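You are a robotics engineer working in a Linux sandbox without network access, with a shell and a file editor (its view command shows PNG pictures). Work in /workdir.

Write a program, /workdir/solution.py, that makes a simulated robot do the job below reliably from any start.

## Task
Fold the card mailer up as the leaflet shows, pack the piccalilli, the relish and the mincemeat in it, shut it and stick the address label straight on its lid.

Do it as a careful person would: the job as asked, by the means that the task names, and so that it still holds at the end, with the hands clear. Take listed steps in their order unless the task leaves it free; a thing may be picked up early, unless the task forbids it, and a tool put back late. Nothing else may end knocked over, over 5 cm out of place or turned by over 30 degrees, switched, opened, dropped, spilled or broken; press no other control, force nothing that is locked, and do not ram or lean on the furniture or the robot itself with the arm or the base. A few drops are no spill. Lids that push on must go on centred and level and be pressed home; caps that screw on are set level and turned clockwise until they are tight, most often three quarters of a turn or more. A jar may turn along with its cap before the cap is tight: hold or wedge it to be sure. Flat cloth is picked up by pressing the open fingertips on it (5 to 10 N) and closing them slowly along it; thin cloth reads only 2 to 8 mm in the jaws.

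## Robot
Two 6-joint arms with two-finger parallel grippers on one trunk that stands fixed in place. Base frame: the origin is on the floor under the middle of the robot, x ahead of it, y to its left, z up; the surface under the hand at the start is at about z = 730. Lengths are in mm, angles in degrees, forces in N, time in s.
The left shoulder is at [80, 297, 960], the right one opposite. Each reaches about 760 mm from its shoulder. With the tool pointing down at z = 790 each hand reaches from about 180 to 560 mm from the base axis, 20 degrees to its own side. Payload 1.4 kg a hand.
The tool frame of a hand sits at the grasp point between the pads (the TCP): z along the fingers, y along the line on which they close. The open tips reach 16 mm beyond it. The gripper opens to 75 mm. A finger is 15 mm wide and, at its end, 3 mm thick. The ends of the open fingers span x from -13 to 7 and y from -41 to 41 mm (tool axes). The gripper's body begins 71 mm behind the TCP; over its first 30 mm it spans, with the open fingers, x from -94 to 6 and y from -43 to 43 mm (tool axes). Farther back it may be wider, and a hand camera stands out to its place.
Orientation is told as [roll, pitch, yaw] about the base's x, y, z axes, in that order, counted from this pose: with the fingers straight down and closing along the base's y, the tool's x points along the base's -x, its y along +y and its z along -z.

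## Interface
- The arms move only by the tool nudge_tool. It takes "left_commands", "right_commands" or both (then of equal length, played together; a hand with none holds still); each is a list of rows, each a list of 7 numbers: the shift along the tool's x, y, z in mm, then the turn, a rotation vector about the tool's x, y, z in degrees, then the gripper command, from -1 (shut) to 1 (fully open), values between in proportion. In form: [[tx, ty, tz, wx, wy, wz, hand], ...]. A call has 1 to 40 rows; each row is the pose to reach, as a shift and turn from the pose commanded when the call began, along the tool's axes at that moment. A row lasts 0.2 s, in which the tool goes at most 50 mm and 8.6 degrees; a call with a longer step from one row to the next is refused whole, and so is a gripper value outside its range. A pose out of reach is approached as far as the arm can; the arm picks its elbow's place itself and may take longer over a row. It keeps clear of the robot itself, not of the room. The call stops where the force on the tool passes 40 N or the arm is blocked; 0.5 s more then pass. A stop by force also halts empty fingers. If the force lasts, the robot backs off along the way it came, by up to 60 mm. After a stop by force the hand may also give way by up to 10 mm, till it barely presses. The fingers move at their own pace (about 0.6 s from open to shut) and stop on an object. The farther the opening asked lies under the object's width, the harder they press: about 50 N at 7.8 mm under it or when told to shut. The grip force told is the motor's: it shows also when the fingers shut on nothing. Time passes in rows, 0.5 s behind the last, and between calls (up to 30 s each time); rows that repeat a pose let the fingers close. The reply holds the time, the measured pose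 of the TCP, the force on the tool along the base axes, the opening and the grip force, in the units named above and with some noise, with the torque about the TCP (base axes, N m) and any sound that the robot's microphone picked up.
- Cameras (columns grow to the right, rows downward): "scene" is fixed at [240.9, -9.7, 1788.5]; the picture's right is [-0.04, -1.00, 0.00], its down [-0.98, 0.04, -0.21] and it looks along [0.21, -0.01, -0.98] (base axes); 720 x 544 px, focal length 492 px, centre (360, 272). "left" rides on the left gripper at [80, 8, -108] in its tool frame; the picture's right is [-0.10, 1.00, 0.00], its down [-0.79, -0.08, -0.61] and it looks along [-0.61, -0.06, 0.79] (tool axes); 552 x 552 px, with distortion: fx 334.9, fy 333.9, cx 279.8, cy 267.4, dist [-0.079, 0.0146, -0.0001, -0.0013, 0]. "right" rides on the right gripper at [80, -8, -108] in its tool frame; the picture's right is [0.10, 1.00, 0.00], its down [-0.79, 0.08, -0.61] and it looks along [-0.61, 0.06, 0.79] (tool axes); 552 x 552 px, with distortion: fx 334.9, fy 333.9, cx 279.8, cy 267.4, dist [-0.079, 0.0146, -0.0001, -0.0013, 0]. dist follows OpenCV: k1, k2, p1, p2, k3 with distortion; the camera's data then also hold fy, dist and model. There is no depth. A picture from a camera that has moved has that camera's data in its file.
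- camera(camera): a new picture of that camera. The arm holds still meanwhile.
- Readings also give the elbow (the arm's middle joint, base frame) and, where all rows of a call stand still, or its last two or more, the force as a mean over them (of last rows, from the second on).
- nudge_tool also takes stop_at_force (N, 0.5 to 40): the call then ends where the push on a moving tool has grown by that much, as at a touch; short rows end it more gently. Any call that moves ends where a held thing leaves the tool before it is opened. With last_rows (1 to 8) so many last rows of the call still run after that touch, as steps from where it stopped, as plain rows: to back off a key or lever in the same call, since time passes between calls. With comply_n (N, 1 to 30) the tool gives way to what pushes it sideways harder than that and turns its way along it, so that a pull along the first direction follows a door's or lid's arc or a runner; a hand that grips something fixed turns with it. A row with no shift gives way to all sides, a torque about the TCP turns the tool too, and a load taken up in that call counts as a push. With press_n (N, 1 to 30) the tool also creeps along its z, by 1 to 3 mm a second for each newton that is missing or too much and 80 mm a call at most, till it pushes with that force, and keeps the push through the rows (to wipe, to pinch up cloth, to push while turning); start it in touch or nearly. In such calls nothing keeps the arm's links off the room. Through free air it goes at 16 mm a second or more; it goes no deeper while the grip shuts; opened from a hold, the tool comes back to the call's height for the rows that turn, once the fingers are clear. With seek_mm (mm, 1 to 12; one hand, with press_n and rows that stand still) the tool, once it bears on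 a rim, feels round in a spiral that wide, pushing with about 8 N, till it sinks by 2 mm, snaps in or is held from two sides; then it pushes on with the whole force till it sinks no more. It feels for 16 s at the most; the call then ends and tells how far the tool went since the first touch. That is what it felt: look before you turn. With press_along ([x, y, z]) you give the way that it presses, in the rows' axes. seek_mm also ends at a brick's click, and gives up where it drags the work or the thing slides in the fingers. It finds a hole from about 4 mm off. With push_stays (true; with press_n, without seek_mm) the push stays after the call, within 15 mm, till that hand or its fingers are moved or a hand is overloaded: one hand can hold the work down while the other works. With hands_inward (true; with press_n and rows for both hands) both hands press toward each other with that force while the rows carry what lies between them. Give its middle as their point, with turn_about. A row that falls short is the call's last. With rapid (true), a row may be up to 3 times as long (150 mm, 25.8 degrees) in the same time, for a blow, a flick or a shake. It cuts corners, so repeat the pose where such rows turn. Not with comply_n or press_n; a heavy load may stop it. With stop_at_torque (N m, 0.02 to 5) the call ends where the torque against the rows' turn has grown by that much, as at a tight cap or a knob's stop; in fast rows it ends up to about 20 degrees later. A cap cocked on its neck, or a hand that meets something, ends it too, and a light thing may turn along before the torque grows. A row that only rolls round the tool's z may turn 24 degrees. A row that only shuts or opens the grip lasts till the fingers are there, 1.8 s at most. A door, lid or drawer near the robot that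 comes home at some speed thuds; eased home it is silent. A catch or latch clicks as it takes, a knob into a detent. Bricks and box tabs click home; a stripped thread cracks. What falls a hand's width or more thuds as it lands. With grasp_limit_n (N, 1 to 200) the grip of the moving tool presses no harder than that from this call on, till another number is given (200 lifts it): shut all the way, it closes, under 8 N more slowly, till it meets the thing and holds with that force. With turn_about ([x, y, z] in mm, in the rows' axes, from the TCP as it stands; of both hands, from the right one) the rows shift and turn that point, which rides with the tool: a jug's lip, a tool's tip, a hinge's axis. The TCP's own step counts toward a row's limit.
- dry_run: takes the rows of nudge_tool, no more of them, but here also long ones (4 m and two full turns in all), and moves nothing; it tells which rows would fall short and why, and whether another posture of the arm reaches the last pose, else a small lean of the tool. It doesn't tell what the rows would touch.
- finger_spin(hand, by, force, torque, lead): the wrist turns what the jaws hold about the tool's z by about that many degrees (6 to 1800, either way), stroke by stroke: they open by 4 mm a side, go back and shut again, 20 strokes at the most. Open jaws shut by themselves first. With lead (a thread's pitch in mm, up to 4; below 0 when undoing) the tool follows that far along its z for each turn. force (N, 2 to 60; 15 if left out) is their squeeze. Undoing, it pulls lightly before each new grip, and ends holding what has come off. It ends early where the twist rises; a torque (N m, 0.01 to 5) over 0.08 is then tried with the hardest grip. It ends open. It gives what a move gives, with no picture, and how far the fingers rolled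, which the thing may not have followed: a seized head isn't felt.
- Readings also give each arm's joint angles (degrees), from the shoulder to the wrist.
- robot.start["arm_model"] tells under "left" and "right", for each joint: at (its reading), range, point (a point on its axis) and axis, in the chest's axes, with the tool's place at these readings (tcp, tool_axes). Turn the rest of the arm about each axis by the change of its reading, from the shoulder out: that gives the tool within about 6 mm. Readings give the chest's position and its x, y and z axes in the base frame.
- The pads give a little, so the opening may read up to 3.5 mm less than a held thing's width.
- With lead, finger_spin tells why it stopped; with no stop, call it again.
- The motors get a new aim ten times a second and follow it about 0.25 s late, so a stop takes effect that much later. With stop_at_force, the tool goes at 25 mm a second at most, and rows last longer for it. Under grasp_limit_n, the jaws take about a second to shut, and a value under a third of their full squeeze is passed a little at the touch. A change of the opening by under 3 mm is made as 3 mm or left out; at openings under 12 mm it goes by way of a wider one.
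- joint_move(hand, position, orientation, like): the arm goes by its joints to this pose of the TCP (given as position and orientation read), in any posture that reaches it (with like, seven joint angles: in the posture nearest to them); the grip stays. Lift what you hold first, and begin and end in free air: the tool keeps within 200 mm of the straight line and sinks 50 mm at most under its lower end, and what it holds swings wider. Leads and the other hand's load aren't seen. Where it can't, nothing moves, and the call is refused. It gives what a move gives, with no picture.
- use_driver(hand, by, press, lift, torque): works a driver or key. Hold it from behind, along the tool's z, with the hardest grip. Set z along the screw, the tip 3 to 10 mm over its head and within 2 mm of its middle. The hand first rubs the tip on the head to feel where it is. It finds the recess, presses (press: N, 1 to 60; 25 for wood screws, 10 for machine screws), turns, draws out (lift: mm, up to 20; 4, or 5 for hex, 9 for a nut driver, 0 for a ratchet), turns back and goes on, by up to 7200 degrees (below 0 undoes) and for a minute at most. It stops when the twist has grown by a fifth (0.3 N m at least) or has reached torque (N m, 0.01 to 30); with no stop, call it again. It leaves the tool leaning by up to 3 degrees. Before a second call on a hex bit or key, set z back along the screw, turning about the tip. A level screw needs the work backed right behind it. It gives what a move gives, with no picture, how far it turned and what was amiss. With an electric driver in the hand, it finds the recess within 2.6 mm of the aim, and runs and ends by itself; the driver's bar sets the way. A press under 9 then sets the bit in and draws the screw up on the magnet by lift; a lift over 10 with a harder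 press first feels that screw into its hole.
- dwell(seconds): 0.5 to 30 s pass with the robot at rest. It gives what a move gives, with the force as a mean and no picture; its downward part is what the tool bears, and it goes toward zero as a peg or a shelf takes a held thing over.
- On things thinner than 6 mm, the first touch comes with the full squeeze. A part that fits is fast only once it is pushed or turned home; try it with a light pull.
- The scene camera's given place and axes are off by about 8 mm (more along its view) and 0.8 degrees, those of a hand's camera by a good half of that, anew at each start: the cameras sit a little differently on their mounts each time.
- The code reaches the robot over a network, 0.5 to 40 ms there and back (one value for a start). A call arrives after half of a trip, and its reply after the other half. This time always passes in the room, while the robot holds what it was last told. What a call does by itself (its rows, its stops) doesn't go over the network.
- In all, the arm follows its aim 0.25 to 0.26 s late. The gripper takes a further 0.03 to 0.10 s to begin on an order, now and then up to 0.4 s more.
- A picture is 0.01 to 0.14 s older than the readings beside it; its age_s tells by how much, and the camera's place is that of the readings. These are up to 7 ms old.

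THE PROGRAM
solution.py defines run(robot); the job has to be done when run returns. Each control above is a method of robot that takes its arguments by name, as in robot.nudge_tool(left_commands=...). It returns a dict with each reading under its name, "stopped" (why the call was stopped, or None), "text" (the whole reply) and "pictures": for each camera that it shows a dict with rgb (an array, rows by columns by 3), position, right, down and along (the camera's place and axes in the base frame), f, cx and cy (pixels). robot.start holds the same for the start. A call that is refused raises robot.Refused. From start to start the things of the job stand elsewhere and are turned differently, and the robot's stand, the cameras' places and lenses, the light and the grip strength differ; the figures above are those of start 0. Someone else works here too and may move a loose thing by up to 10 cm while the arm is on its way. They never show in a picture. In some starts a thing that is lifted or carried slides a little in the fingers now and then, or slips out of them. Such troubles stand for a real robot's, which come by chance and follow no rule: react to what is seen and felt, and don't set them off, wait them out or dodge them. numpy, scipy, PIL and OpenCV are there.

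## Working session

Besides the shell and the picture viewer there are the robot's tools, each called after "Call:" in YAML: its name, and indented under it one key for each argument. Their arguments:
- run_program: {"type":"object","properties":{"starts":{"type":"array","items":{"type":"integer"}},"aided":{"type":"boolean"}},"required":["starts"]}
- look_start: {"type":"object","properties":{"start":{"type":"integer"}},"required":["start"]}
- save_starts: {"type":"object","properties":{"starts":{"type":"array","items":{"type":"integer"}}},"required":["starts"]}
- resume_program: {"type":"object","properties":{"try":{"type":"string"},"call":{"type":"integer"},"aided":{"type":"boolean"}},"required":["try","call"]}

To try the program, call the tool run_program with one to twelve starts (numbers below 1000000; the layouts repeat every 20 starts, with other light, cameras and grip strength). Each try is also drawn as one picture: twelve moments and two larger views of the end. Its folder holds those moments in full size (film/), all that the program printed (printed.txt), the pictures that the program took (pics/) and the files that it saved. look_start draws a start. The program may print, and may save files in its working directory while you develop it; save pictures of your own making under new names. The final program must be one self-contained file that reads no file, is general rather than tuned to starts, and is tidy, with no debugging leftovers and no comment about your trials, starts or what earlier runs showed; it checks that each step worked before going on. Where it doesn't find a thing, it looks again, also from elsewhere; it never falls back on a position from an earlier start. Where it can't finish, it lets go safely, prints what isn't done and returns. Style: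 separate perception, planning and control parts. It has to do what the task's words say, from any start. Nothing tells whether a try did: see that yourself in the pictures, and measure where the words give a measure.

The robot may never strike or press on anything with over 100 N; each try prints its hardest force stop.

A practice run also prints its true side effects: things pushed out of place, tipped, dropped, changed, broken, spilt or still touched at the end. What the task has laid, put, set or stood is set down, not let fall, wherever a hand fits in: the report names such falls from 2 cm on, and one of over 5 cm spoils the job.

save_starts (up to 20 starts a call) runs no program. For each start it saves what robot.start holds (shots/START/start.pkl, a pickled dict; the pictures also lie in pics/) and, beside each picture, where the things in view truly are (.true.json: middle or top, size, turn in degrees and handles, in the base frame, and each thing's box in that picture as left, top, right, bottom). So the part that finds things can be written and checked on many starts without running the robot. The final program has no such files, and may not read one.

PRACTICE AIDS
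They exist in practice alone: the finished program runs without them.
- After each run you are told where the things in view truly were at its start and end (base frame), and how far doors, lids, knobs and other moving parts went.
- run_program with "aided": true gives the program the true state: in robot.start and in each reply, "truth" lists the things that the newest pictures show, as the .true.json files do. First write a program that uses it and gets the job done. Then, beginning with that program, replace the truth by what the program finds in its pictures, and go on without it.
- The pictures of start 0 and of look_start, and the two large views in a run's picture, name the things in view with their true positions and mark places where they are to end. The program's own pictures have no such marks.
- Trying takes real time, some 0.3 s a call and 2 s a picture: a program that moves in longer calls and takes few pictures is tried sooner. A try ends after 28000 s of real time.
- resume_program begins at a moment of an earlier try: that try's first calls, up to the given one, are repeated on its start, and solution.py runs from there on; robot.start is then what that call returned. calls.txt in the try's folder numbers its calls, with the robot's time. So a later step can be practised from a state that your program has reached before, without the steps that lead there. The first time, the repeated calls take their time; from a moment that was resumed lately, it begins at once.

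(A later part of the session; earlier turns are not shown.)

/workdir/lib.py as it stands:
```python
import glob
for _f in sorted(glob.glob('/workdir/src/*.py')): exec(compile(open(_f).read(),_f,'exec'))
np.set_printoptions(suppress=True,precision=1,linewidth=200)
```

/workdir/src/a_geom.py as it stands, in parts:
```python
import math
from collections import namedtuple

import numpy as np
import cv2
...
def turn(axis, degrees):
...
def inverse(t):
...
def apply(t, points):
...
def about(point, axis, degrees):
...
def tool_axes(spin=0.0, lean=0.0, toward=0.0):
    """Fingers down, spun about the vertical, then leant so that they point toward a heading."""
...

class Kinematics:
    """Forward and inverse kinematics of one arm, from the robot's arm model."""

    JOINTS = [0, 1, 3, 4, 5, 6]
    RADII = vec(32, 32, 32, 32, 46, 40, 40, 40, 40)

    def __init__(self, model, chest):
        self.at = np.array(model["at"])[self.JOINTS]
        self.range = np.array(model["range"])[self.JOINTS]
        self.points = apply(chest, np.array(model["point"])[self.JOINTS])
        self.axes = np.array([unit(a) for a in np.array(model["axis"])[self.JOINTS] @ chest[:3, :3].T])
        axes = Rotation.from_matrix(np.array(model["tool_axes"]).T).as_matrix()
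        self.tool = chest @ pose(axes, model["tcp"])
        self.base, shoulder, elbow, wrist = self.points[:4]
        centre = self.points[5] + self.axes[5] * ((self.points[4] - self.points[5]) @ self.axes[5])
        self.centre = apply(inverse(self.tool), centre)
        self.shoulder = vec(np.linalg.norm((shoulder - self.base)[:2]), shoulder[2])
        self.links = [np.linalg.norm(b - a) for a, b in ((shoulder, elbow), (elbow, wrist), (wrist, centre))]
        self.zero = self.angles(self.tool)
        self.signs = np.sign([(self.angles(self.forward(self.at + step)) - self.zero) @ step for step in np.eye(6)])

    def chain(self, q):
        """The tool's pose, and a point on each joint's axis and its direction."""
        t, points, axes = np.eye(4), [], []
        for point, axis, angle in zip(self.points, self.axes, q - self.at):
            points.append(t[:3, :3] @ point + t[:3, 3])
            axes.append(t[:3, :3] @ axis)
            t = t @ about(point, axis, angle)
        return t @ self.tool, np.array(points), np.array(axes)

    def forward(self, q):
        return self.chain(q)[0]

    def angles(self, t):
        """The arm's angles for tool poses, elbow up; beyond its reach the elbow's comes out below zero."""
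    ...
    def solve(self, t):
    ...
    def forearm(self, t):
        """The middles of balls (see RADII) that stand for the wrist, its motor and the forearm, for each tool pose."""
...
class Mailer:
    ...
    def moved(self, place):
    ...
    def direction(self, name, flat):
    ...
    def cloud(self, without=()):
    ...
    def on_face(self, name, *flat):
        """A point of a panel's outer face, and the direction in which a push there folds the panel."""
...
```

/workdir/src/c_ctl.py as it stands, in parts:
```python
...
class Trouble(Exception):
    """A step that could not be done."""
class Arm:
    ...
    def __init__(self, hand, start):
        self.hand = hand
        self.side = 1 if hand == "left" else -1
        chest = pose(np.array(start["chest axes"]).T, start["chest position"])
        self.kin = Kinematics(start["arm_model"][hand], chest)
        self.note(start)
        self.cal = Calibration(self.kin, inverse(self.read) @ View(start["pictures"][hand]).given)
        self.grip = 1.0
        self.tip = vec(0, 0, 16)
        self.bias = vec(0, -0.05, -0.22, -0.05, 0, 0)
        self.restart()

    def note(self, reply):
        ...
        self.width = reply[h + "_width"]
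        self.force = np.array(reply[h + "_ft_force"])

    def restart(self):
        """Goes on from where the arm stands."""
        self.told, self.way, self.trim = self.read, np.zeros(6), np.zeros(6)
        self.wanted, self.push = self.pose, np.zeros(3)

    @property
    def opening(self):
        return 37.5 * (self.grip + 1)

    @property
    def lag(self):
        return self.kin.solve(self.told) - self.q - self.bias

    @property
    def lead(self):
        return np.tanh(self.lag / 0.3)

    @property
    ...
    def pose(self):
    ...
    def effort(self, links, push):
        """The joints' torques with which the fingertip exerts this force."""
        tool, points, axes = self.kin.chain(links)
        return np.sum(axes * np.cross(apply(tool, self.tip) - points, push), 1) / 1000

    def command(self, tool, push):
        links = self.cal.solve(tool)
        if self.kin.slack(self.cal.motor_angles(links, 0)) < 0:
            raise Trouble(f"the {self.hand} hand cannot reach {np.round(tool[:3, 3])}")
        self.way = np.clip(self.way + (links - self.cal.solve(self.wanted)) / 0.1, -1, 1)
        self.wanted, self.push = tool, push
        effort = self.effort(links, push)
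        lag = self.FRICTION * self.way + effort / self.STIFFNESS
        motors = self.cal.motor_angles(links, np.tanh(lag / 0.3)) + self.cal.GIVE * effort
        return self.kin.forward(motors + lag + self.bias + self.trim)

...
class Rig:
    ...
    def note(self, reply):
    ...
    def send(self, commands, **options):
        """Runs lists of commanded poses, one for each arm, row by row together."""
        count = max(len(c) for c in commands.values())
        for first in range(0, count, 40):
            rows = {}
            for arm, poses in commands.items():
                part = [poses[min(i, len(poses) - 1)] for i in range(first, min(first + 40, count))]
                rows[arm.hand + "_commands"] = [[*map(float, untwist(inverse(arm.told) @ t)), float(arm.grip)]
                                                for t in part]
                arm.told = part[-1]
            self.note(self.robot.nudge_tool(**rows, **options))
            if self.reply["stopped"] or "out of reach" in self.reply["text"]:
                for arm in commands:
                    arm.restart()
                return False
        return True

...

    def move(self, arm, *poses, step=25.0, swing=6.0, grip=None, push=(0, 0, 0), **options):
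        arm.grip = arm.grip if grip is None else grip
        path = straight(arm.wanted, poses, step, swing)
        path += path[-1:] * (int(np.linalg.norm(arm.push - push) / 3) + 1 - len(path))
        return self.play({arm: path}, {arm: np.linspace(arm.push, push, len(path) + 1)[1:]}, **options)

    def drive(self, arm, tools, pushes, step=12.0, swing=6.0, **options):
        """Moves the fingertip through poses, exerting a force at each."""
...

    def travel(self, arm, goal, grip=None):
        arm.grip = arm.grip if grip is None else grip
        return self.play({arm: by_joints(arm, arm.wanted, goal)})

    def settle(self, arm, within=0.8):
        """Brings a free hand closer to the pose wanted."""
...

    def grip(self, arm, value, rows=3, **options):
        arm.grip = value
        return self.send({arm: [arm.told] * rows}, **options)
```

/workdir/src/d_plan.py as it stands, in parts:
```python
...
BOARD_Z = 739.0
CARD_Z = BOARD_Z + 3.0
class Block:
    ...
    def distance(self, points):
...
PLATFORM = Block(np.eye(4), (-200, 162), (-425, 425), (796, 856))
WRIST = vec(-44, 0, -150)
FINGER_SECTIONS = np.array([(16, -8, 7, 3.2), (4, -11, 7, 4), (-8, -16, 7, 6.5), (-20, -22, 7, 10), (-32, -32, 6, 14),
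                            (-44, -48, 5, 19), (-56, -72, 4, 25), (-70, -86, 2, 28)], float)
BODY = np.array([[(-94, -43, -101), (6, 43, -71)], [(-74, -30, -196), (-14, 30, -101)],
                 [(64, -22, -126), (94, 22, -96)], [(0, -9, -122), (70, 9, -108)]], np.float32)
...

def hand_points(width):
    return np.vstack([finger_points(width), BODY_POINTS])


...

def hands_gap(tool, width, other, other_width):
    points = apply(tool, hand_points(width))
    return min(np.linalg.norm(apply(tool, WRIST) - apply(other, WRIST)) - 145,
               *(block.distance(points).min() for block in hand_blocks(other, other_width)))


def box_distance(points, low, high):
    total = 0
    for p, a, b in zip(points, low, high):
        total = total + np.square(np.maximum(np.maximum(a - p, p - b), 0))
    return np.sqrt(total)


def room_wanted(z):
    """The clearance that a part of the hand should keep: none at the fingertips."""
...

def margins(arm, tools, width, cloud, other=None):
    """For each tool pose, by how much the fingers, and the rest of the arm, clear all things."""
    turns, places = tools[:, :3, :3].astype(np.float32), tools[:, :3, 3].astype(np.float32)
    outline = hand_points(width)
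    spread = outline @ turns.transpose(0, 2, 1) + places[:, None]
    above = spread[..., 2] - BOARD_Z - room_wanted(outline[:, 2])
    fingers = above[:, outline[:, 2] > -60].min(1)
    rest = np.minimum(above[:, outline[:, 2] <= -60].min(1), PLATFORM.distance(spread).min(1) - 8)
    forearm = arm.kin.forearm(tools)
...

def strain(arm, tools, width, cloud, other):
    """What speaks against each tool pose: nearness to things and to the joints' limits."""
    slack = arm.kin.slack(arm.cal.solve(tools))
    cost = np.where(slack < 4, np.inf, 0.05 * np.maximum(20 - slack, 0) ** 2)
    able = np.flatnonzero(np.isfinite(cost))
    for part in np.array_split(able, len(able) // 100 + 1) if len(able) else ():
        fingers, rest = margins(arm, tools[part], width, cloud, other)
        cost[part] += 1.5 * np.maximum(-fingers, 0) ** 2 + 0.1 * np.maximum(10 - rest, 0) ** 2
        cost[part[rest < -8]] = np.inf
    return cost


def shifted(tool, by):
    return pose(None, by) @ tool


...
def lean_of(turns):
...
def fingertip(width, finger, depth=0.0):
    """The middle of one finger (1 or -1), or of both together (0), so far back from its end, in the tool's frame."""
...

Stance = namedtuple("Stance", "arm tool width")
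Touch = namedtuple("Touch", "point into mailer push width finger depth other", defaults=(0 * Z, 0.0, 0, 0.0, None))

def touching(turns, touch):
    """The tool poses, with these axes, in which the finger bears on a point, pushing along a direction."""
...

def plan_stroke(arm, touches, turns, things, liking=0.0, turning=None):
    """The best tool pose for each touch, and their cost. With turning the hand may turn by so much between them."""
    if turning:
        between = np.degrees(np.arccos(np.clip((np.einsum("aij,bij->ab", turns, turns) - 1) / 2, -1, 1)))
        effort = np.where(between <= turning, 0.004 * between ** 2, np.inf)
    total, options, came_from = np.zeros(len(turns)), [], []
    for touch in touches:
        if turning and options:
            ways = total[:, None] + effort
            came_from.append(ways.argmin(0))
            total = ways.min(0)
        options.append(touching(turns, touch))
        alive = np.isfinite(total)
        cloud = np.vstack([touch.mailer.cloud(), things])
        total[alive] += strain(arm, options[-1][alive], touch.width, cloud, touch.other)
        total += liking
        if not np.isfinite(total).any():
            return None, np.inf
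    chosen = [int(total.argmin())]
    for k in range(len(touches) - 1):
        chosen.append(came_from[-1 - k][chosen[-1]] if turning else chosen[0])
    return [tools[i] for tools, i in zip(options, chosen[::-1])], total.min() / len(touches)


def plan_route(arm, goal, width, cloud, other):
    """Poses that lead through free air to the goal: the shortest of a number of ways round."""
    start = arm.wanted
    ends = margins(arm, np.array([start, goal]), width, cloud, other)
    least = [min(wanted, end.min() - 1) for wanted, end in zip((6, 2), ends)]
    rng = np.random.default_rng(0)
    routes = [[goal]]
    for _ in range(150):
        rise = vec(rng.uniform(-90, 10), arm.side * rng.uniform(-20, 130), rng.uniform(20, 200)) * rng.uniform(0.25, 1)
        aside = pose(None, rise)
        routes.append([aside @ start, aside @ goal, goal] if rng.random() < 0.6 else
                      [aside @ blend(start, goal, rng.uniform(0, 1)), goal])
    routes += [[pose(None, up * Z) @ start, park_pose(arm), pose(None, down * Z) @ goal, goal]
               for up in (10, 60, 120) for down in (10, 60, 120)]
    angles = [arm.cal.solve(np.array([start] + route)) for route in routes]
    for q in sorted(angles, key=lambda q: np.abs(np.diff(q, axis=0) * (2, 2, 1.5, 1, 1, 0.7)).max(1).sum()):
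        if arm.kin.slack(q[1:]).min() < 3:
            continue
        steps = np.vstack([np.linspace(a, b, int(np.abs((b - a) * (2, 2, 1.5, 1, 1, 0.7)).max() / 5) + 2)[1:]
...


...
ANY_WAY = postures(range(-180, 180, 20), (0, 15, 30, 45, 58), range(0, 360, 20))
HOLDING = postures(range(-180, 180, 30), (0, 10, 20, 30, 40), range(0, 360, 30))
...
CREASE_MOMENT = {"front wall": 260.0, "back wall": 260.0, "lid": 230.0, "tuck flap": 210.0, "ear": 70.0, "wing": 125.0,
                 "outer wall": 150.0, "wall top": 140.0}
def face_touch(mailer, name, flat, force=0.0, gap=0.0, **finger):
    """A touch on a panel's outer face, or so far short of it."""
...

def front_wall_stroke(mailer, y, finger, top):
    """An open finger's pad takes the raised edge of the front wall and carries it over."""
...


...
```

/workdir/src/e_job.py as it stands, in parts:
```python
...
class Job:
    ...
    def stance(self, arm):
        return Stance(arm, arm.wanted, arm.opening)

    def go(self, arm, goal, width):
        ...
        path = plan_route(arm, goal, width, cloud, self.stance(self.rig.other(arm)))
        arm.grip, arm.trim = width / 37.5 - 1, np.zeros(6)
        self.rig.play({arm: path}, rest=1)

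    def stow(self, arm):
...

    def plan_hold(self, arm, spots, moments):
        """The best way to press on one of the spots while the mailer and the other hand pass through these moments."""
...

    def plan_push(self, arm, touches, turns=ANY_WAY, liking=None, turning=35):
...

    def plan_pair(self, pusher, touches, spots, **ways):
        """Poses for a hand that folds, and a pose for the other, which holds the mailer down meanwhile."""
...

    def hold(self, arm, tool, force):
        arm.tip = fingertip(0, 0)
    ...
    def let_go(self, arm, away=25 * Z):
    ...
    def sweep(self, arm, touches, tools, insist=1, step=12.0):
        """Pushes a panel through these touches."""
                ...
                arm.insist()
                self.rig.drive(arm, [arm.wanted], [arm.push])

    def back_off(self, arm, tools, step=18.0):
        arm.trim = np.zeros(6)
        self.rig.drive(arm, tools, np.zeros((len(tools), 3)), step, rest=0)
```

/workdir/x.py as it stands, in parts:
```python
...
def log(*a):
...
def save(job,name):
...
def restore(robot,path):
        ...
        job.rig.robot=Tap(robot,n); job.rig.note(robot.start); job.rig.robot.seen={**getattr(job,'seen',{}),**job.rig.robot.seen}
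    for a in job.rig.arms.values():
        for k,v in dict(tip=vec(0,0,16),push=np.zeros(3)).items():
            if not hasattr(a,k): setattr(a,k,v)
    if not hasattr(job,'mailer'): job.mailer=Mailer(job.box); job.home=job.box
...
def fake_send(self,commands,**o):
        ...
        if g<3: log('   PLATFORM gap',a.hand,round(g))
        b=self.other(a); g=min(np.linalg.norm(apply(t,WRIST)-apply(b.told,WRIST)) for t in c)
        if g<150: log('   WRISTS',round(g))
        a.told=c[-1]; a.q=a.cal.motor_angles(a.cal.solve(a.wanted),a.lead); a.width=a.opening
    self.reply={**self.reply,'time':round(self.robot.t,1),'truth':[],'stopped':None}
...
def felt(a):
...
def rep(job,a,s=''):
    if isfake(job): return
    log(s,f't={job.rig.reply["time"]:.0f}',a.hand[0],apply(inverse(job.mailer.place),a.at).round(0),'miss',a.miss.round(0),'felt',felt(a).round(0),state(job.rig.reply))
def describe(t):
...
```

```bash
cd /workdir && python - <<'E'
s=open('src/d_plan.py').read()
a=s.index('def hands_gap('); b=s.index('def box_distance(')
s=s[:a]+s[b:]
a=s.index('def margins('); b=s.index('def strain(')
s=s[:a]+'''def hand_gaps(tools, width, cloud):
    """For each tool pose, by how much the fingers, and the hand's body, clear these points."""
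    turns, places = tools[:, :3, :3].astype(np.float32), tools[:, :3, 3].astype(np.float32)
    near = cloud[np.linalg.norm(cloud - places.mean(0), axis=1) < 235 + np.ptp(places, axis=0).max()]
    if not len(near):
        return np.full((2, len(tools)), 99.0)
    x, y, z = np.moveaxis((near.astype(np.float32) - places[:, None]) @ turns, -1, 0)
    y = np.abs(y)
    depth, low_x, _, thick = FINGER_SECTIONS[::-1].T
    outside = np.stack([np.maximum(np.interp(z, depth, low_x) - x, x - 7) * 0.9,
                        np.maximum(width / 2 - y, y - width / 2 - np.interp(z, depth, thick)),
                        np.maximum(z - 16, -71 - z)])
    gap = np.linalg.norm(np.maximum(outside, 0), axis=0) + np.minimum(outside.max(0), 0)
    return (gap - room_wanted(z)).min(1), np.min([box_distance((x, y, z), *ends).min(1) for ends in BODY], 0)


def ball_gaps(balls, points, radii=0.0):
    """For each set of an arm's balls, by how much it clears these points or balls."""
    apart = np.linalg.norm(balls[:, :, None] - points[..., None, :, :], axis=-1)
    return (apart - Kinematics.RADII[:, None] - radii).min((1, 2))


def margins(arm, tools, width, cloud, other=None):
    """For each tool pose, by how much the fingers, and the rest of the arm, clear all things."""
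    outline = hand_points(width)
    spread = outline @ tools[:, :3, :3].transpose(0, 2, 1) + tools[:, None, :3, 3]
    above = spread[..., 2] - BOARD_Z - room_wanted(outline[:, 2])
    balls = arm.kin.forearm(tools)
    fingers, body = hand_gaps(tools, width, cloud)
    fingers = np.minimum(fingers, above[:, outline[:, 2] > -60].min(1))
    rest = [body - 12, above[:, outline[:, 2] <= -60].min(1), PLATFORM.distance(spread).min(1) - 8,
            (PLATFORM.distance(balls) - Kinematics.RADII).min(1) - 14, ball_gaps(balls, cloud[::5]) - 16]
    if other is not None:
        hand, theirs = apply(other.tool, hand_points(other.width)), other.arm.kin.forearm(other.tool[None])
        tips, body = hand_gaps(tools, width, hand)
        rest += [tips - 8, body - 20, ball_gaps(balls, hand) - 26, ball_gaps(theirs, spread) - 26,
                 ball_gaps(balls, theirs, Kinematics.RADII) - 28]
    return fingers, np.min(rest, 0)


'''+s[b:]
s=s.replace('''Touch = namedtuple("Touch", "point into mailer push width finger depth other", defaults=(0 * Z, 0.0, 0, 0.0, None))''',
'''Touch = namedtuple("Touch", "point into mailer push width finger depth other liking",
                   defaults=(0 * Z, 0.0, 0, 0.0, None, None))''')
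s=s.replace('''        options.append(touching(turns, touch))
        alive = np.isfinite(total)
''','''        options.append(touching(turns, touch))
        total += liking + (touch.liking(turns) if touch.liking else 0)
        alive = np.isfinite(total)
''').replace('''        total += liking
        if not np''','''        if not np''')
a=s.index('def front_wall_stroke(')
s=s[:a]+'''def gripping(normal, along, leans, tilts=(0,)):
    """Ways of holding the hand that close along a face's normal: leant within the face, and tilted out of it."""
    return np.array([turn(np.cross(normal, along), tilt) @ np.c_[np.cross(y, z), y, z]
                     for z in (turn(normal, lean) @ along for lean in leans) for y in (normal, -normal) for tilt in tilts])


def pad_toward(finger, direction, within):
    """A liking for postures in which this finger's pad faces a direction."""
    def cost(turns):
        off = np.degrees(np.arccos(np.clip(-finger * turns[:, :, 1] @ direction, -1, 1)))
        return np.where(off <= within, 0.002 * off ** 2, np.inf)
    return cost


def front_wall_stroke(mailer, y, finger, top):
    """An open finger's pad takes the raised edge of the front wall and carries it over."""
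    rest, ahead = mailer.angles["front wall"], mailer.direction("base", X)
    hand = dict(width=40.0, finger=finger, liking=pad_toward(finger, ahead, 30))
    touches = []
    for angle in [rest, rest, *np.linspace(rest, 75, 6)[1:], *np.linspace(75, top, 5)[1:]]:
        bent = mailer.bent({"front wall": angle})
        moment = CREASE_MOMENT["front wall"] * min((angle - rest) / 18, 1)
        if angle > 85:
            touches.append(face_touch(bent, "front wall", (-88, y), moment / 36.5, **hand))
            continue
        edge, normal = bent.on_face("front wall", -104, y)
        push = normal * moment / 52.5
        lacking = max(np.interp(angle, (rest, 30, 60), (3.5, 8, 3)) - push @ ahead, 0)
        push = push + bent.direction("front wall", X) * lacking / np.cos(np.radians(angle))
        depth = min(edge[2] - BOARD_Z - 1.5, np.interp(angle, (40, 75), (9, 15)))
        touches.append(Touch(edge, ahead, bent, push, depth=depth, **hand))
    return [touches[0]._replace(point=touches[0].point - 7 * ahead, push=0 * Z)] + touches[1:]


def tipped(mailer, angle):
    """The mailer tipped up about the foot of its front wall."""
    return mailer.moved(mailer.place @ about(vec(-51.5, 0, -THICK), -Y, angle))


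def lid_touch(mailer, finger, depth, force=2.0, short=(0, 0)):
    """An open finger's pad under the right edge of the lid, where the tuck flap begins."""
    point, normal = mailer.on_face("tuck flap", 214, -74.7 - short[0])
    return Touch(point - short[1] * normal, normal, mailer, force * normal, 60.0, finger, depth,
                 liking=pad_toward(finger, normal, 50))


def back_wall_stroke(mailer, finger, angles):
    return [lid_touch(mailer.bent({"back wall": angle, "lid": min(angle / 2.5, 9)}), finger, min(10 + angle / 3, 24))
            for angle in angles]


def ear_stroke(mailer, side, end, top):
    """A fingertip goes behind an ear and swings it in."""
    name, s = f"{side} {end} ear", SIDES[side]
    spot = ((69 if end == "back" else -69), s * 120)
    rest = mailer.angles[name]
    touches = [face_touch(mailer, name, spot, gap=8)]
    for angle in np.linspace(rest, top, int((top - rest) / 26) + 2):
        force = CREASE_MOMENT["ear"] / 32.6 * (angle > rest)
        touches.append(face_touch(mailer.bent({name: angle}), name, spot, force))
    return touches


def rolled(mailer, side, outer, roll):
    return mailer.bent({side + " outer wall": outer, side + " wall top": roll / 2, side + " inner wall": roll / 2})


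def side_flap_stroke(mailer, side, finger, x):
    """An open finger's pad takes the end of a side flap, raises it and bends it over the top."""
    s, name = SIDES[side], side + " inner wall"
    inward = mailer.direction("base", -s * Y)
    hand = dict(width=40.0, finger=finger)
    facing = pad_toward(finger, inward, 25)
    touches = []
    for angle, along, up, depth in ((0, 0, 0, 0), (0, 7, -1, 0), (6, 7, 0.5, 1), (14, 6, 0.5, 2), (26, 4, 0, 3),
                                    (40, 3, 0, 6), (56, 2, 0, 12), (73, 1.5, 0, 16)):
        bent = rolled(mailer, side, angle, min(angle / 2, 8))
        upright = (lambda turns: facing(turns) + 0.05 * lean_of(turns) ** 2) if angle < 20 else facing
        touches.append(Touch(bent.on_face(name, x, s * 200.7)[0], inward, bent, along * inward + up * Z, depth=depth,
                             liking=upright, **hand))
    touches[0] = touches[0]._replace(point=touches[0].point - 9 * inward)
    return touches + [face_touch(rolled(mailer, side, 90, roll), name, (x, s * 184), force, liking=facing, **hand)
                      for roll, force in ((10, 2), (40, 4), (70, 4), (100, 4))]


def inner_wall_stroke(mailer, side, finger, x):
    """A finger's back pushes the inner wall over and down, till the hand stands astride the side wall."""
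    s, name = SIDES[side], side + " inner wall"
    inward = mailer.direction("base", -s * Y)
    hand = dict(width=40.0, finger=finger, liking=pad_toward(finger, -inward, 8))
    outer, roll = mailer.angles[side + " outer wall"], mailer.angles[side + " wall top"] + mailer.angles[name]
    touches = [face_touch(mailer, name, (x, s * 182), gap=10, **hand)]
    for angle, bend, force in ((outer, roll, 0), ((outer + 90) / 2, roll + 10, 1.5), (90, max(roll + 20, 65), 3),
                               (90, 92, 4)):
        touches.append(face_touch(rolled(mailer, side, angle, bend), name, (x, s * 182), force, **hand))
    for z in (40, 24):
        bent = rolled(mailer, side, 90, 90 + math.degrees(math.atan2(59 - z, 31)))
        touches.append(Touch(mailer.point("base", x, s * 54.5, z), 0 * Z, bent, -4 * Z, **hand))
    return touches
'''
open('src/d_plan.py','w').write(s)
s=open('src/e_job.py').read()
s+='''
    # ------------------------------------------------------------------ folding the tray

    def raise_front_edge(self):
        """Pinches the flat front wall between its edge and the floor, and rolls the hand to lift the edge."""
        rig, arm, place = self.rig, self.right, self.mailer.place

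        def tool(roll, x, z):
            axes = turn(Y, roll) @ tool_axes(90)
            return place @ pose(axes, vec(x, -35, z) - axes @ arm.tip)

        arm.tip = fingertip(75, -1)
        self.go(arm, tool(-2.5, -33, 25), 75)
        rig.move(arm, tool(-2.5, -33, 7), step=8)
        rig.settle(arm)
        rig.drive(arm, [tool(-2.5, -33, 0), tool(-3, -33, 0)], [0 * Z, -14 * Z], step=3)
        arm.tip = fingertip(67, -1)
        rig.move(arm, tool(-3, -35, 0), width=67, push=-26 * Z)
        arm.tip = fingertip(65, -1)
        rig.move(arm, tool(-3, -37, 0), width=52, push=-26 * Z, grasp_limit_n=17, rest=5)
        arm.tip = fingertip(arm.width, -1)
        rig.drive(arm, [tool(23, -37, 0)], [-26 * Z], swing=2)
        rig.move(arm, tool(23, -35, 0), width=75, push=-14 * Z, grasp_limit_n=200)
        self.let_go(arm)

    def fold_front_wall(self):
        arm, holder, mailer = self.right, self.left, self.mailer
        touches = front_wall_stroke(mailer, -35, 1, 160)
        turns = gripping(mailer.direction("base", X), -Z, range(-32, 33, 8), (5, 10, 15))
        tools, hold = self.plan_pair(arm, touches, [mailer.point("base", 14, y, 0) for y in (40, 50, 60)],
                                     turns=turns, turning=10)
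        self.go(arm, shifted(tools[0], 25 * Z), 40)
        self.hold(holder, hold, 28)
        self.sweep(arm, touches[:2], tools[:2], 0, 8)
        self.sweep(arm, touches[2:], tools[2:], 1, 6)
        self.back_off(arm, tools[-2:5:-1] + [shifted(tools[6], 40 * Z)])
        self.let_go(holder)

    def fold_back_wall(self):
        rig, arm, holder = self.rig, self.right, self.left
        before, mailer = self.mailer, self.mailer.moved(self.work_place())
        finger = -1
        touches = [lid_touch(tipped(mailer, 5), finger, 10, 0, (28, 3)), lid_touch(tipped(mailer, 5), finger, 12, 0, (0, 3))]
        touches += back_wall_stroke(mailer, finger, (15, 30, 48, 66, 84, 98))
        tools, hold = self.plan_pair(arm, touches, [mailer.point("base", x, y, 0) for x, y in ((-15, 20), (-15, 45), (-25, 35))],
                                     turning=25)
        carried = [before, tipped(before, 14), tipped(mailer, 14), tipped(mailer, 7)]
        grips = self.take_front_wall(holder, carried)
        rig.drive(holder, grips[1:3], [0 * Z] * 2, step=10, swing=4)
        self.mailer = tipped(mailer, 10)
        self.go(arm, shifted(tools[0], 12 * Z), 60)
        self.sweep(arm, touches[:2], tools[:2], 0, 8)
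        rig.drive(holder, grips[3:], [0 * Z], swing=4)
        self.release(holder, 24, 45)
        self.mailer = tipped(mailer, 5)
        self.hold(holder, hold, 24)
        self.sweep(arm, touches[2:], tools[2:], 0)
        touches = back_wall_stroke(mailer, finger, (46, 66, 86, 104, 122, 139))
        tools, hold = self.plan_pair(arm, touches, [mailer.point("left inner wall", x, y, 0) for x, y in ((0, 160), (0, 180))],
                                     turning=25)
        self.back_off(arm, tools[2::-1])
        self.let_go(holder)
        self.mailer = mailer.bent({"back wall": 54})
        self.hold(holder, hold, 28)
        self.sweep(arm, touches[1:], tools[1:])
        self.back_off(arm, tools[-2:0:-1] + [tools[1] @ pose(None, -50 * Z)])
        self.let_go(holder)

    def take_front_wall(self, arm, places):
        """Grips the front wall; returns the hand's pose for each of the mailer's places."""
        mailer = places[0]
        touch = Touch(mailer.point("front wall", -84, 40 * arm.side, -THICK / 2), 0 * Z, mailer, width=24.0, depth=10)
        turns = gripping(mailer.direction("front wall", Z), mailer.direction("front wall", X), range(-40, 41, 8))
        paths = np.array([m.place @ inverse(mailer.place) @ touching(turns, touch) for m in places])
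        cost = 0.004 * lean_of(turns) ** 2 + sum(strain(arm, tools, 24.0, np.vstack([m.cloud(), self.things()]), None)
                                                 for m, tools in zip(places, paths))
        if not np.isfinite(cost.min()):
            raise Trouble("no hand can take the front wall")
        tools = list(paths[:, cost.argmin()])
        self.note("grip", arm, cost.min(), tools)
        self.make_room(arm, tools)
        arm.tip = fingertip(0, 0)
        self.go(arm, tools[0] @ pose(None, -42 * Z), 24)
        self.rig.drive(arm, tools[:1], [0 * Z])
        self.rig.grip(arm, 0, rows=1, grasp_limit_n=30)
        return tools

    def make_room(self, arm, tools):
        """Stows the other arm if it stands in the way."""
        other = self.rig.other(arm)
        if margins(arm, np.array(tools), 75.0, np.zeros((1, 3)), self.stance(other))[1].min() < 25:
            self.stow(other)

    def release(self, arm, width, back):
        self.rig.grip(arm, width, rows=1, grasp_limit_n=200)
        self.back_off(arm, [arm.wanted @ pose(None, -back * Z)])

    def fold_ears(self, side):
        arm = self.rig.arms[side]
        holder, mailer = self.rig.other(arm), self.mailer
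        strokes = [ear_stroke(mailer, side, end, 152) for end in ("front", "back")]
        spots = [mailer.point("base", x, -arm.side * y, 0) for x, y in ((-15, 25), (-15, 50), (-25, 40))]
        paths, hold = self.plan_pairs(arm, strokes, spots)
        self.go(arm, paths[0][0] @ pose(None, -35 * Z), 0)
        self.hold(holder, hold, 16)
        for end, touches, tools in zip(("front", "back"), strokes, paths):
            self.go(arm, tools[0] @ pose(None, -35 * Z), 0)
            self.sweep(arm, touches, tools, 1, 9)
            self.back_off(arm, tools[-2:2:-1] + [tools[3] @ pose(None, -45 * Z)])
            self.mailer = self.mailer.bent({f"{side} {end} ear": 85})
        self.let_go(holder)

    def fold_side_wall(self, side):
        arm = self.rig.arms[side]
        rig, holder, mailer = self.rig, self.rig.other(arm), self.mailer
        inward = mailer.direction("base", -arm.side * Y)
        half_up = rolled(mailer, side, 48, 48)
        strokes = [side_flap_stroke(mailer, side, arm.side, -22), inner_wall_stroke(half_up, side, -arm.side, -15)]
        spots = [mailer.point("base", x, -arm.side * y, 0) for x, y in ((-15, 30), (-15, 50), (-25, 40))]
        (first, second), hold = self.plan_pairs(arm, strokes, spots, turns=gripping(inward, -Z, range(-40, 41, 5)), turning=11)
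        self.make_room(arm, first[:1])
        self.go(arm, shifted(first[0], 22 * Z), 40)
        self.hold(holder, hold, 26)
        self.sweep(arm, strokes[0][:2], first[:2], 0, 5)
        self.sweep(arm, strokes[0][2:6], first[2:6], 0, 6)
        self.sweep(arm, strokes[0][6:], first[6:], 0, 9)
        self.back_off(arm, first[-2:5:-1] + [shifted(first[6], 45 * Z)])
        self.mailer = half_up
        self.observe()
        touches = inner_wall_stroke(self.mailer, side, -arm.side, -15)
        tools = [touching(tool[None, :3, :3], touch)[0] for tool, touch in zip(second, touches)]
        self.go(arm, shifted(tools[0], 30 * Z), 40)
        self.sweep(arm, touches[:5], tools[:5], 0, 9)
        self.sweep(arm, touches[5:], tools[5:], 0, 6)
        arm.tip = fingertip(0, 0)
        rig.move(arm, shifted(arm.wanted, -11 * inward), width=0, rest=4)
        self.report(arm, "squeeze")
        self.release(arm, 30, 50)
        self.let_go(holder)
'''
a=s.index('    def plan_pair('); b=s.index('    def hold(')
s=s[:a]+'''    def plan_pairs(self, pusher, strokes, spots, **ways):
        """Poses for the strokes of a hand that folds, and a pose for the other, which holds the mailer down meanwhile."""
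        holder = self.rig.other(pusher)

        def beside(hold):
            return [self.plan_push(pusher, [t._replace(other=Stance(holder, hold, 0.0)) for t in touches], **ways)
                    for touches in strokes]

        paths = beside(pose(tool_axes(0, 30, -90 * holder.side), spots[0] + vec(0, 30 * holder.side, 16)))
        hold = self.plan_hold(holder, spots, [(t.mailer, Stance(pusher, tool, t.width))
                                              for pair in zip(strokes, paths) for t, tool in zip(*pair)])
        return beside(hold), hold

    def plan_pair(self, pusher, touches, spots, **ways):
        (tools,), hold = self.plan_pairs(pusher, [touches], spots, **ways)
        return tools, hold

'''+s[b:]
s=s.replace('''                self.rig.drive(arm, [arm.wanted], [arm.push])

''','''                self.rig.drive(arm, [arm.wanted], [arm.push])
        self.report(arm, "sweep")

''')
s=s.replace("arm.grip, arm.trim = width / 37.5 - 1, np.zeros(6)","arm.opening, arm.trim = width, np.zeros(6)")
open('src/e_job.py','w').write(s)
s=open('src/c_ctl.py').read()
s=s.replace('''    @property
    def opening(self):
        return 37.5 * (self.grip + 1)

''','').replace("self.grip = 1.0","self.opening = 75.0").replace("float(arm.grip)]","float(arm.opening / 37.5 - 1)]")
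s=s.replace('''grip=None, push=(0, 0, 0), **options):
        arm.grip = arm.grip if grip is None else grip''','''width=None, push=(0, 0, 0), **options):
        arm.opening = arm.opening if width is None else width''')
s=s.replace('''    def travel(self, arm, goal, grip=None):
        arm.grip = arm.grip if grip is None else grip
''','''    def travel(self, arm, goal):
''').replace('''    def grip(self, arm, value, rows=3, **options):
        arm.grip = value''','''    def grip(self, arm, width, rows=3, **options):
        arm.opening = width''')
open('src/c_ctl.py','w').write(s)
s=open('x.py').read()
s=s.replace("for k,v in dict(tip=vec(0,0,16),push=np.zeros(3)).items():","for k,v in dict(tip=vec(0,0,16),push=np.zeros(3),opening=37.5*(getattr(a,'grip',1)+1)).items():")
s=s.replace('''        b=self.other(a); g=min(np.linalg.norm(apply(t,WRIST)-apply(b.told,WRIST)) for t in c)
        if g<150: log('   WRISTS',round(g))
''','''        b=self.other(a); g=margins(a,np.array(c)+pose(None,0*Z)-np.eye(4),a.opening,np.zeros((1,3)),Stance(b,b.told,b.opening))[1].min()
        if g<-12: log('   ARMS',round(g))
''')
s+='''Job.report=lambda self,arm,s: rep(self,arm,s)
if not hasattr(Job,'work_place'): Job.work_place=lambda self: self.mailer.place
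'''
s=s.replace("'felt',felt(a).round(0),","'felt',felt(a).round(0),f'w{a.width:.0f}',")
open('x.py','w').write(s)
E
cat > solution.py <<'E'
import sys; sys.path.insert(0,'/workdir')
from x import *
def run(robot):
    job=restore(robot,'006_start2/survey'); rig=job.rig
    job.raise_front_edge(); job.observe({'front wall':11})
    job.fold_front_wall(); job.observe({'front wall':90}); save(job,'a')
    if job.mailer.angles['front wall']<75: return
    job.fold_back_wall(); job.observe({'back wall':78,'lid':3}); save(job,'b')
    if job.mailer.angles['back wall']<60: return
    for side in ('right','left'): job.fold_ears(side); job.observe()
    save(job,'c')
    if min(v for k,v in job.mailer.angles.items() if 'ear' in k)<65: return
    for side in ('right','left'): job.fold_side_wall(side); job.mailer=rolled(job.mailer,side,90,180); job.observe(); save(job,side)
    log('time',rig.reply['time'])
if __name__=='__main__': run(None)
E
time python solution.py
```

```text
   push r 2 90/5/180 89/9/122 89/17/107
   hold l 11 0/30/-90
   push r 2 90/5/180 89/9/122 89/17/107
   ARMS -21
   ARMS -16
SAVED a workdir 77
   push r 8 -20/45/60 0/45/80 -0/58/80 20/58/80 40/45/80 60/30/100 80/15/100 80/15/60
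   hold l 262 -90/40/-60
   push r 8 -20/45/60 0/45/80 -0/58/80 20/58/80 40/45/80 60/30/100 80/15/100 80/15/80
   grip l 0 -90/0/0 -90/14/-0 -90/7/-0
   push r 6 40/30/100 60/30/100 80/15/100 80/15/40 100/15/100 100/15/60
   hold l 0 30/0/0
   push r 6 40/30/100 60/30/100 80/15/100 80/15/40 100/15/100 100/15/60
SAVED b workdir 97
   push r 1 -60/15/-40 -60/15/-20 -60/15/0 -60/15/20 -60/15/40 -60/15/60 -60/15/80
   push r 3 -40/30/100 -40/30/120 -60/30/100 -80/30/80 -80/30/60 -80/30/40
   hold l 5 -0/20/-30
   push r 1 -60/15/-40 -60/15/-20 -60/15/0 -60/15/20 -60/15/40 -60/15/60 -60/15/80
   push r 3 -40/30/100 -40/30/120 -60/30/100 -80/30/80 -80/30/60 -80/30/40
   ARMS -18
   push l 1 60/15/0 60/15/-20 60/15/-40 60/15/-60 60/15/-80
   push l 3 40/30/-100 40/30/-120 60/30/-100 60/30/-60 60/30/-40 60/30/-20 60/30/0
   hold r 77 60/40/90
   push l 1 60/15/0 60/15/-20 60/15/-40 60/15/-60 60/15/-80
   push l 4 40/30/-100 40/30/-120 40/30/-60 40/30/-40 40/30/0 20/45/0
SAVED c workdir 119
   push r 2 -0/0/0 -0/5/-0 -0/10/-0
   push r 0 -0/5/-0 -0/10/-0 -0/15/-0
   hold l 93 -60/40/-90
   push r 2 -0/0/0 -0/5/-0 -0/10/-0 -0/20/-0 -0/30/-0
   push r 0 -0/5/-0 -0/10/-0 -0/15/-0
SAVED right workdir 133
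   push l 1 -0/0/0 -0/5/-0 -0/10/-0
   push l 0 -0/5/-0 -0/10/-0 -0/15/-0
   hold r 266 -30/30/30
   push l 2 -0/0/0 -0/5/-0 -0/10/-0 -0/5/-0
   push l 0 -0/5/-0 -0/10/-0 -0/15/-0
   PLATFORM gap right -19
   ARMS -27
   PLATFORM gap right -17
   ARMS -25
SAVED left workdir 147
time 260.3
real	0m20.163s
user	0m19.989s
sys	0m0.292s
```

```bash
cd /workdir && python - <<'E'
s=open('src/d_plan.py').read()
a=s.index('def margins('); b=s.index('def shifted(')
s=s[:a]+'''def spread(tools, width):
    return hand_points(width) @ tools[:, :3, :3].transpose(0, 2, 1) + tools[:, None, :3, 3]


def arms_margin(arm, tools, width, other):
    """For each tool pose, by how much the arm clears the other arm."""
    balls, theirs = arm.kin.forearm(tools), other.arm.kin.forearm(other.tool[None])
    hand = spread(other.tool[None], other.width)[0]
    tips, body = hand_gaps(tools, width, hand)
    return np.min([tips - 8, body - 20, ball_gaps(balls, hand) - 26, ball_gaps(theirs, spread(tools, width)) - 26,
                   ball_gaps(balls, theirs, Kinematics.RADII) - 28], 0)


def margins(arm, tools, width, cloud, other=None):
    """For each tool pose, by how much the fingers, and the rest of the arm, clear all things."""
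    depths, points, balls = hand_points(width)[:, 2], spread(tools, width), arm.kin.forearm(tools)
    above = points[..., 2] - BOARD_Z - room_wanted(depths)
    fingers, body = hand_gaps(tools, width, cloud)
    rest = [body - 12, above[:, depths <= -60].min(1), PLATFORM.distance(points).min(1) - 8,
            (PLATFORM.distance(balls) - Kinematics.RADII).min(1) - 14, ball_gaps(balls, cloud[::5]) - 16]
    if other is not None:
        rest.append(arms_margin(arm, tools, width, other))
    return np.minimum(fingers, above[:, depths > -60].min(1)), np.min(rest, 0)


def nearness(margin):
    return np.where(margin < -8, np.inf, 0.1 * np.maximum(10 - margin, 0) ** 2)


def strain(arm, tools, width, cloud, other=None):
    """What speaks against each tool pose: nearness to things and to the joints' limits."""
    slack = arm.kin.slack(arm.cal.solve(tools))
    cost = np.where(slack < 4, np.inf, 0.05 * np.maximum(20 - slack, 0) ** 2)
    able = np.flatnonzero(np.isfinite(cost))
    for part in np.array_split(able, len(able) // 100 + 1) if len(able) else ():
        fingers, rest = margins(arm, tools[part], width, cloud, other)
        cost[part] += 1.5 * np.maximum(-fingers, 0) ** 2 + nearness(rest)
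    return cost


'''+s[b:]
s=s.replace('''finger depth other liking",
                   defaults=(0 * Z, 0.0, 0, 0.0, None, None))''','''finger depth liking", defaults=(0 * Z, 0.0, 0, 0.0, None))''')
a=s.index('def plan_stroke('); b=s.index('def plan_route(')
s=s[:a]+'''class Stroke:
    """The ways in which a hand can go through a row of touches, turning by so much at most from one to the next."""

    def __init__(self, arm, touches, turns, things, upright=0.002, turning=35):
        self.arm, self.touches, self.turning = arm, touches, turning
        self.options = []
        for touch in touches:
            cost = upright * lean_of(turns) ** 2 + (touch.liking(turns) if touch.liking else 0)
            tools, cost = touching(turns, touch)[np.isfinite(cost)], cost[np.isfinite(cost)]
            cost = cost + strain(arm, tools, touch.width, np.vstack([touch.mailer.cloud(), things]))
            best = np.argsort(cost)[:min(250, np.isfinite(cost).sum())]
            if not len(best):
                raise Trouble(f"the {arm.hand} hand has no room at {np.round(touch.point)}")
            self.options.append((tools[best], cost[best]))

    def best(self, other=None):
        """The best tool pose for each touch, beside the other arm, and their cost."""
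        total, came_from, before = None, [], None
        for touch, (tools, cost) in zip(self.touches, self.options):
            if other is not None:
                cost = cost + nearness(arms_margin(self.arm, tools, touch.width, other))
            if before is not None:
                trace = np.einsum("aij,bij->ab", before[:, :3, :3], tools[:, :3, :3])
                between = np.degrees(np.arccos(np.clip((trace - 1) / 2, -1, 1)))
                ways = total[:, None] + np.where(between <= self.turning, 0.004 * between ** 2, np.inf)
                came_from.append(ways.argmin(0))
                cost = cost + ways.min(0)
            total, before = cost, tools
        chosen = [int(total.argmin())]
        for step in came_from[::-1]:
            chosen.append(step[chosen[-1]])
        return [tools[i] for (tools, _), i in zip(self.options, chosen[::-1])], total.min() / math.sqrt(len(chosen))


def holding_poses(arm, spots, mailers, things, count=10):
    """Good and unlike poses for pressing on one of the spots while the mailer takes these shapes, with their costs."""
    tools = np.concatenate([touching(HOLDING, Touch(spot, -Z, None)) for spot, _ in spots])
    cost = 0.012 * lean_of(tools[:, :3, :3]) ** 2 + np.repeat([price for _, price in spots], len(HOLDING))
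    cloud = np.vstack([mailer.cloud() for mailer in mailers] + [things])
    cloud = cloud[np.unique(np.round(cloud / 9), axis=0, return_index=True)[1]]
    cost += strain(arm, tools, 0.0, cloud[cloud[:, 2] > CARD_Z + 1])
    wrists, found = tools[:, :3, :3] @ WRIST + tools[:, :3, 3], []
    while len(found) < count and cost.min() < 150:
        best = cost.argmin()
        found.append((tools[best], cost[best]))
        cost[(np.linalg.norm(wrists - wrists[best], axis=1) < 35) & (tools[:, :3, 0] @ tools[best, :3, 0] > 0.6)] = np.inf
    return found


'''+s[b:]
open('src/d_plan.py','w').write(s)

s=open('src/e_job.py').read()
a=s.index('    def plan_hold('); b=s.index('    def hold(')
s=s[:a]+'''    def stroke(self, arm, touches, turns=ANY_WAY, **ways):
        return Stroke(arm, touches, turns, self.things(), **ways)

    def plan_hold(self, strokes, spots, force):
        """The pose of the hand that holds the mailer down, and the poses of the other hand's strokes beside it."""
        holder = self.rig.other(strokes[0].arm)
        mailers = [touch.mailer for stroke in strokes for touch in stroke.touches]
        best = (np.inf, None, None)
        for hold, cost in holding_poses(holder, spots, mailers, self.things()):
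            if cost < best[0]:
                paths, costs = zip(*(s.best(Stance(holder, holder.straining(hold, -force * Z), 0.0)) for s in strokes))
                best = min(best, (cost + sum(costs), hold, paths), key=lambda plan: plan[0])
        if best[1] is None:
            raise Trouble("there is no room for both hands at the mailer")
        self.note("hold", holder, best[0], [best[1]])
        for path in best[2]:
            self.note("push", strokes[0].arm, 0, path)
        return best[1:]

'''+s[b:]
s=s.replace('''        tools, hold = self.plan_pair(arm, touches, [mailer.point("base", 14, y, 0) for y in (40, 50, 60)],
                                     turns=turns, turning=10)
''','''        hold, (tools,) = self.plan_hold([self.stroke(arm, touches, turns, turning=10)],
                                        spots_on(mailer, "base", (14,), (25, 40, 55)), 28)
''')
s=s.replace('''        tools, hold = self.plan_pair(arm, touches, [mailer.point("base", x, y, 0) for x, y in ((-15, 20), (-15, 45), (-25, 35))],
                                     turning=25)
''','''        hold, (tools,) = self.plan_hold([self.stroke(arm, touches, turning=30)],
                                        spots_on(mailer, "base", (-15, 5, 25), (0, 25, 50)), 24)
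''')
s=s.replace('''        tools, hold = self.plan_pair(arm, touches, [mailer.point("left inner wall", x, y, 0) for x, y in ((0, 160), (0, 180))],
                                     turning=25)
''','''        hold, (tools,) = self.plan_hold([self.stroke(arm, touches, turning=30)],
                                        spots_on(mailer, "left outer wall", (-20, 0), (135, 160, 180)), 28)
''')
s=s.replace('''        spots = [mailer.point("base", x, -arm.side * y, 0) for x, y in ((-15, 25), (-15, 50), (-25, 40))]
        paths, hold = self.plan_pairs(arm, strokes, spots)
''','''        spots = spots_on(mailer, "base", (-20, 0, 20), holder.side * vec(0, 25, 50))
        hold, paths = self.plan_hold([self.stroke(arm, touches) for touches in strokes], spots, 16)
''')
s=s.replace('''        spots = [mailer.point("base", x, -arm.side * y, 0) for x, y in ((-15, 30), (-15, 50), (-25, 40))]
        (first, second), hold = self.plan_pairs(arm, strokes, spots, turns=gripping(inward, -Z, range(-40, 41, 5)), turning=11)
''','''        spots = spots_on(mailer, "base", (-20, 0, 20), holder.side * vec(10, 30, 50))
        turns = gripping(inward, -Z, range(-40, 41, 5))
        hold, (first, second) = self.plan_hold([self.stroke(arm, t, turns, turning=11) for t in strokes], spots, 24)
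''').replace("self.hold(holder, hold, 26)","self.hold(holder, hold, 24)").replace(", self.things()]), None)",", self.things()]))")
s=s.replace("if margins(arm, np.array(tools), 75.0, np.zeros((1, 3)), self.stance(other))[1].min() < 25:","if arms_margin(arm, np.array(tools), 75.0, self.stance(other)).min() < 15:")
s=s.replace("return Stance(arm, arm.wanted, arm.opening)","return Stance(arm, arm.straining(arm.wanted, arm.push), arm.opening)")
open('src/e_job.py','w').write(s)

s=open('src/d_plan.py').read()
s=s.replace('''def holding_poses(''','''def spots_on(mailer, name, xs, ys):
    """Places on a panel at which to hold it down, each with a price that grows away from the mailer's middle."""
    return [(mailer.point(name, x, y, 0), 0.003 * (x * x + (abs(y) - min(np.abs(ys))) ** 2)) for x in xs for y in ys]


def holding_poses(''')
open('src/d_plan.py','w').write(s)
s=open('src/c_ctl.py').read()
s=s.replace('''    def command(self''','''    def straining(self, tool, push):
        """The pose toward which the arm strains while it exerts this force."""
        links = self.cal.solve(tool)
        return self.cal.tool(links + self.effort(links, push) / self.STIFFNESS)

    def command(self''')
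open('src/c_ctl.py','w').write(s)
s=open('x.py').read()
s=s.replace("g=margins(a,np.array(c)+pose(None,0*Z)-np.eye(4),a.opening,np.zeros((1,3)),Stance(b,b.told,b.opening))[1].min()","g=arms_margin(a,np.array(c),a.opening,Stance(b,b.told,b.opening)).min()")
open('x.py','w').write(s)
E
time python solution.py
```

```text
   hold l 31 30/10/-150
   push r 0 88/32/98 89/24/101 88/32/98 87/33/105
   ARMS -20
   ARMS -20
   ARMS -27
   ARMS -16
   ARMS -20
SAVED a workdir 78
   hold l 50 -90/30/-30
   push r 0 -20/45/60 0/45/80 -0/58/80 20/58/80 40/45/80 60/30/100 80/30/100 80/45/120
   grip l 0 -90/0/0 -90/14/-0 -90/7/-0
   ARMS -20
   hold l 17 60/20/-90
   push r 0 40/30/100 60/30/100 80/15/80 80/15/40 80/30/20 100/15/60
SAVED b workdir 99
   hold l 21 60/10/-30
   push r 0 -60/15/100 -60/15/60 -60/15/80
   push r 0 -40/30/100 -40/30/120 -60/30/100 -80/30/80 -80/30/60 -60/45/60
   hold r 16 -60/10/30
   push l 0 60/15/-80 60/15/-40 60/15/-60 60/15/-80
   push l 0 40/30/-100 40/30/-120 60/30/-100 60/30/-60 60/45/-60
SAVED c workdir 120
   hold l 22 -120/30/-90
   push r 0 -0/0/0 -0/5/-0 -0/10/-0
   push r 0 -0/5/-0 -0/10/-0 -0/15/-0
SAVED right workdir 134
   hold r 23 120/30/90
   push l 0 -0/0/0 -0/5/-0 -0/10/-0 -0/15/-0 -0/25/-0
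   push l 0 -0/5/-0 -0/10/-0 -0/15/-0
SAVED left workdir 148
time 263.0
real	0m20.701s
user	0m18.613s
sys	0m2.024s
```

```bash
cd /workdir && python - <<'E'
s=open('src/a_geom.py').read()
a=s.index('    def chain(self, q):'); b=s.index('    def forward(')
s=s[:a]+'''    def chain(self, q):
        """The tool's pose, and a point on each joint's axis and its direction."""
        angles = np.radians(q - self.at)[..., None, None]
        turns = np.eye(4) + np.sin(angles) * self.screws + (1 - np.cos(angles)) * (self.screws @ self.screws)
        for i in range(1, 6):
            turns[..., i, :, :] = turns[..., i - 1, :, :] @ turns[..., i, :, :]
        points, axes = (np.einsum("...kij,kj->...ki", turns[..., :3, :3], v) for v in (self.points, self.axes))
        return turns[..., 5, :, :] @ self.tool, points + turns[..., :3, 3], axes

'''+s[b:]
s=s.replace('''        axes = Rotation.from_matrix(np.array(model["tool_axes"])''','''        self.screws = screws(self.points, self.axes)
        axes = Rotation.from_matrix(np.array(model["tool_axes"])''')
s=s.replace('''class Kinematics:''','''def screws(points, axes):
    """For each axis through a point, how a pose changes as it turns about that axis."""
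    out = np.zeros((len(axes), 4, 4))
    out[:, :3, :3] = np.cross(np.eye(3), axes[:, None])
    out[:, :3, 3] = np.cross(points, axes)
    return out


class Kinematics:''')
open('src/a_geom.py','w').write(s)
s=open('src/c_ctl.py').read()
s=s.replace('''        return np.sum(axes * np.cross(apply(tool, self.tip) - points, push), 1) / 1000''','''        tip = tool[..., :3, :3] @ self.tip + tool[..., :3, 3]
        return np.sum(axes * np.cross(tip[..., None, :] - points, push), -1) / 1000''')
s=s.replace('''    def straining(self, tool, push):
        """The pose toward which the arm strains while it exerts this force."""
        links = self.cal.solve(tool)
        return self.cal.tool(links + self.effort(links, push) / self.STIFFNESS)
''','''    def straining(self, tools, push):
        """These poses, and those toward which the arm strains while it exerts a force there."""
        links = self.cal.solve(tools)
        return np.array([tools, self.cal.tool(links + self.effort(links, push) / self.STIFFNESS)])
''')
open('src/c_ctl.py','w').write(s)
s=open('src/d_plan.py').read()
s=s.replace('''    balls, theirs = arm.kin.forearm(tools), other.arm.kin.forearm(other.tool[None])
    hand = spread(other.tool[None], other.width)[0]
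    tips, body = hand_gaps(tools, width, hand)
    return np.min([tips - 8, body - 20, ball_gaps(balls, hand) - 26, ball_gaps(theirs, spread(tools, width)) - 26,
                   ball_gaps(balls, theirs, Kinematics.RADII) - 28], 0)
''','''    balls, points, found = arm.kin.forearm(tools), spread(tools, width), []
    for theirs, hand in zip(other.arm.kin.forearm(other.tools), spread(other.tools, other.width)):
        tips, body = hand_gaps(tools, width, hand)
        found += [tips - 6, body - 15, ball_gaps(balls, hand) - 21, ball_gaps(theirs[None], points) - 21,
                  ball_gaps(balls, theirs, Kinematics.RADII) - 22]
    return np.min(found, 0)
''').replace('"Stance", "arm tool width"','"Stance", "arm tools width"')
s=s.replace('''                cost = cost + nearness(arms_margin(self.arm, tools, touch.width, other))
''','''                cost = cost + nearness(np.minimum(*(arms_margin(self.arm, poses, touch.width, other)
                                                    for poses in self.arm.straining(tools, touch.push))))
''').replace("min(250, np","min(160, np")
s=s.replace('''    apart = np.linalg.norm(balls[:, :, None] - points[..., None, :, :], axis=-1)
''','''    squares = (np.sum(balls ** 2, -1)[..., None] + np.sum(points ** 2, -1)[..., None, :]
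               - 2 * balls @ np.swapaxes(points, -1, -2))
    apart = np.sqrt(np.abs(squares))
''')
s=s.replace('''def hand_points(width):''','''@lru_cache(None)
def hand_points(width):''')
open('src/d_plan.py','w').write(s)
s=open('src/a_geom.py').read()
s=s.replace("from collections import namedtuple\n","from collections import namedtuple\nfrom functools import lru_cache\n")
open('src/a_geom.py','w').write(s)
s=open('src/e_job.py').read()
s=s.replace("front_wall_stroke(mailer, -35, 1, 160)","front_wall_stroke(mailer, -42, 1, 160)").replace("self.stroke(arm, touches, turns, turning=10)","self.stroke(arm, touches, turns, upright=0.008, turning=10)")
open('src/e_job.py','w').write(s)
s=open('x.py').read()
s=s.replace("Stance(b,b.told,b.opening)","Stance(b,b.told[None],b.opening)").replace("    for a in job.rig.arms.values():\n","    for a in job.rig.arms.values():\n        a.kin.screws=screws(a.kin.points,a.kin.axes)\n").replace("if g<-12: log('   ARMS',round(g))","if g<-10: log('   ARMS',a.hand,round(g),self.robot.n)")
open('x.py','w').write(s)
E
time python solution.py
```

```text
Traceback (most recent call last):
  File "/workdir/solution.py", line 15, in <module>
    if __name__=='__main__': run(None)
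                             ~~~^^^^^^
  File "/workdir/solution.py", line 6, in run
    job.fold_front_wall(); job.observe({'front wall':90}); save(job,'a')
    ~~~~~~~~~~~~~~~~~~~^^
  File "/workdir/src/e_job.py", line 119, in fold_front_wall
    hold, (tools,) = self.plan_hold([self.stroke(arm, touches, turns, upright=0.008, turning=10)],
                     ~~~~~~~~~~~~~~^^^^^^^^^^^^^^^^^^^^^^^^^^^^^^^^^^^^^^^^^^^^^^^^^^^^^^^^^^^^^^^
  File "/workdir/src/e_job.py", line 62, in plan_hold
    raise Trouble("there is no room for both hands at the mailer")
lib.Trouble: there is no room for both hands at the mailer

real	0m1.092s
user	0m1.196s
sys	0m0.068s
```

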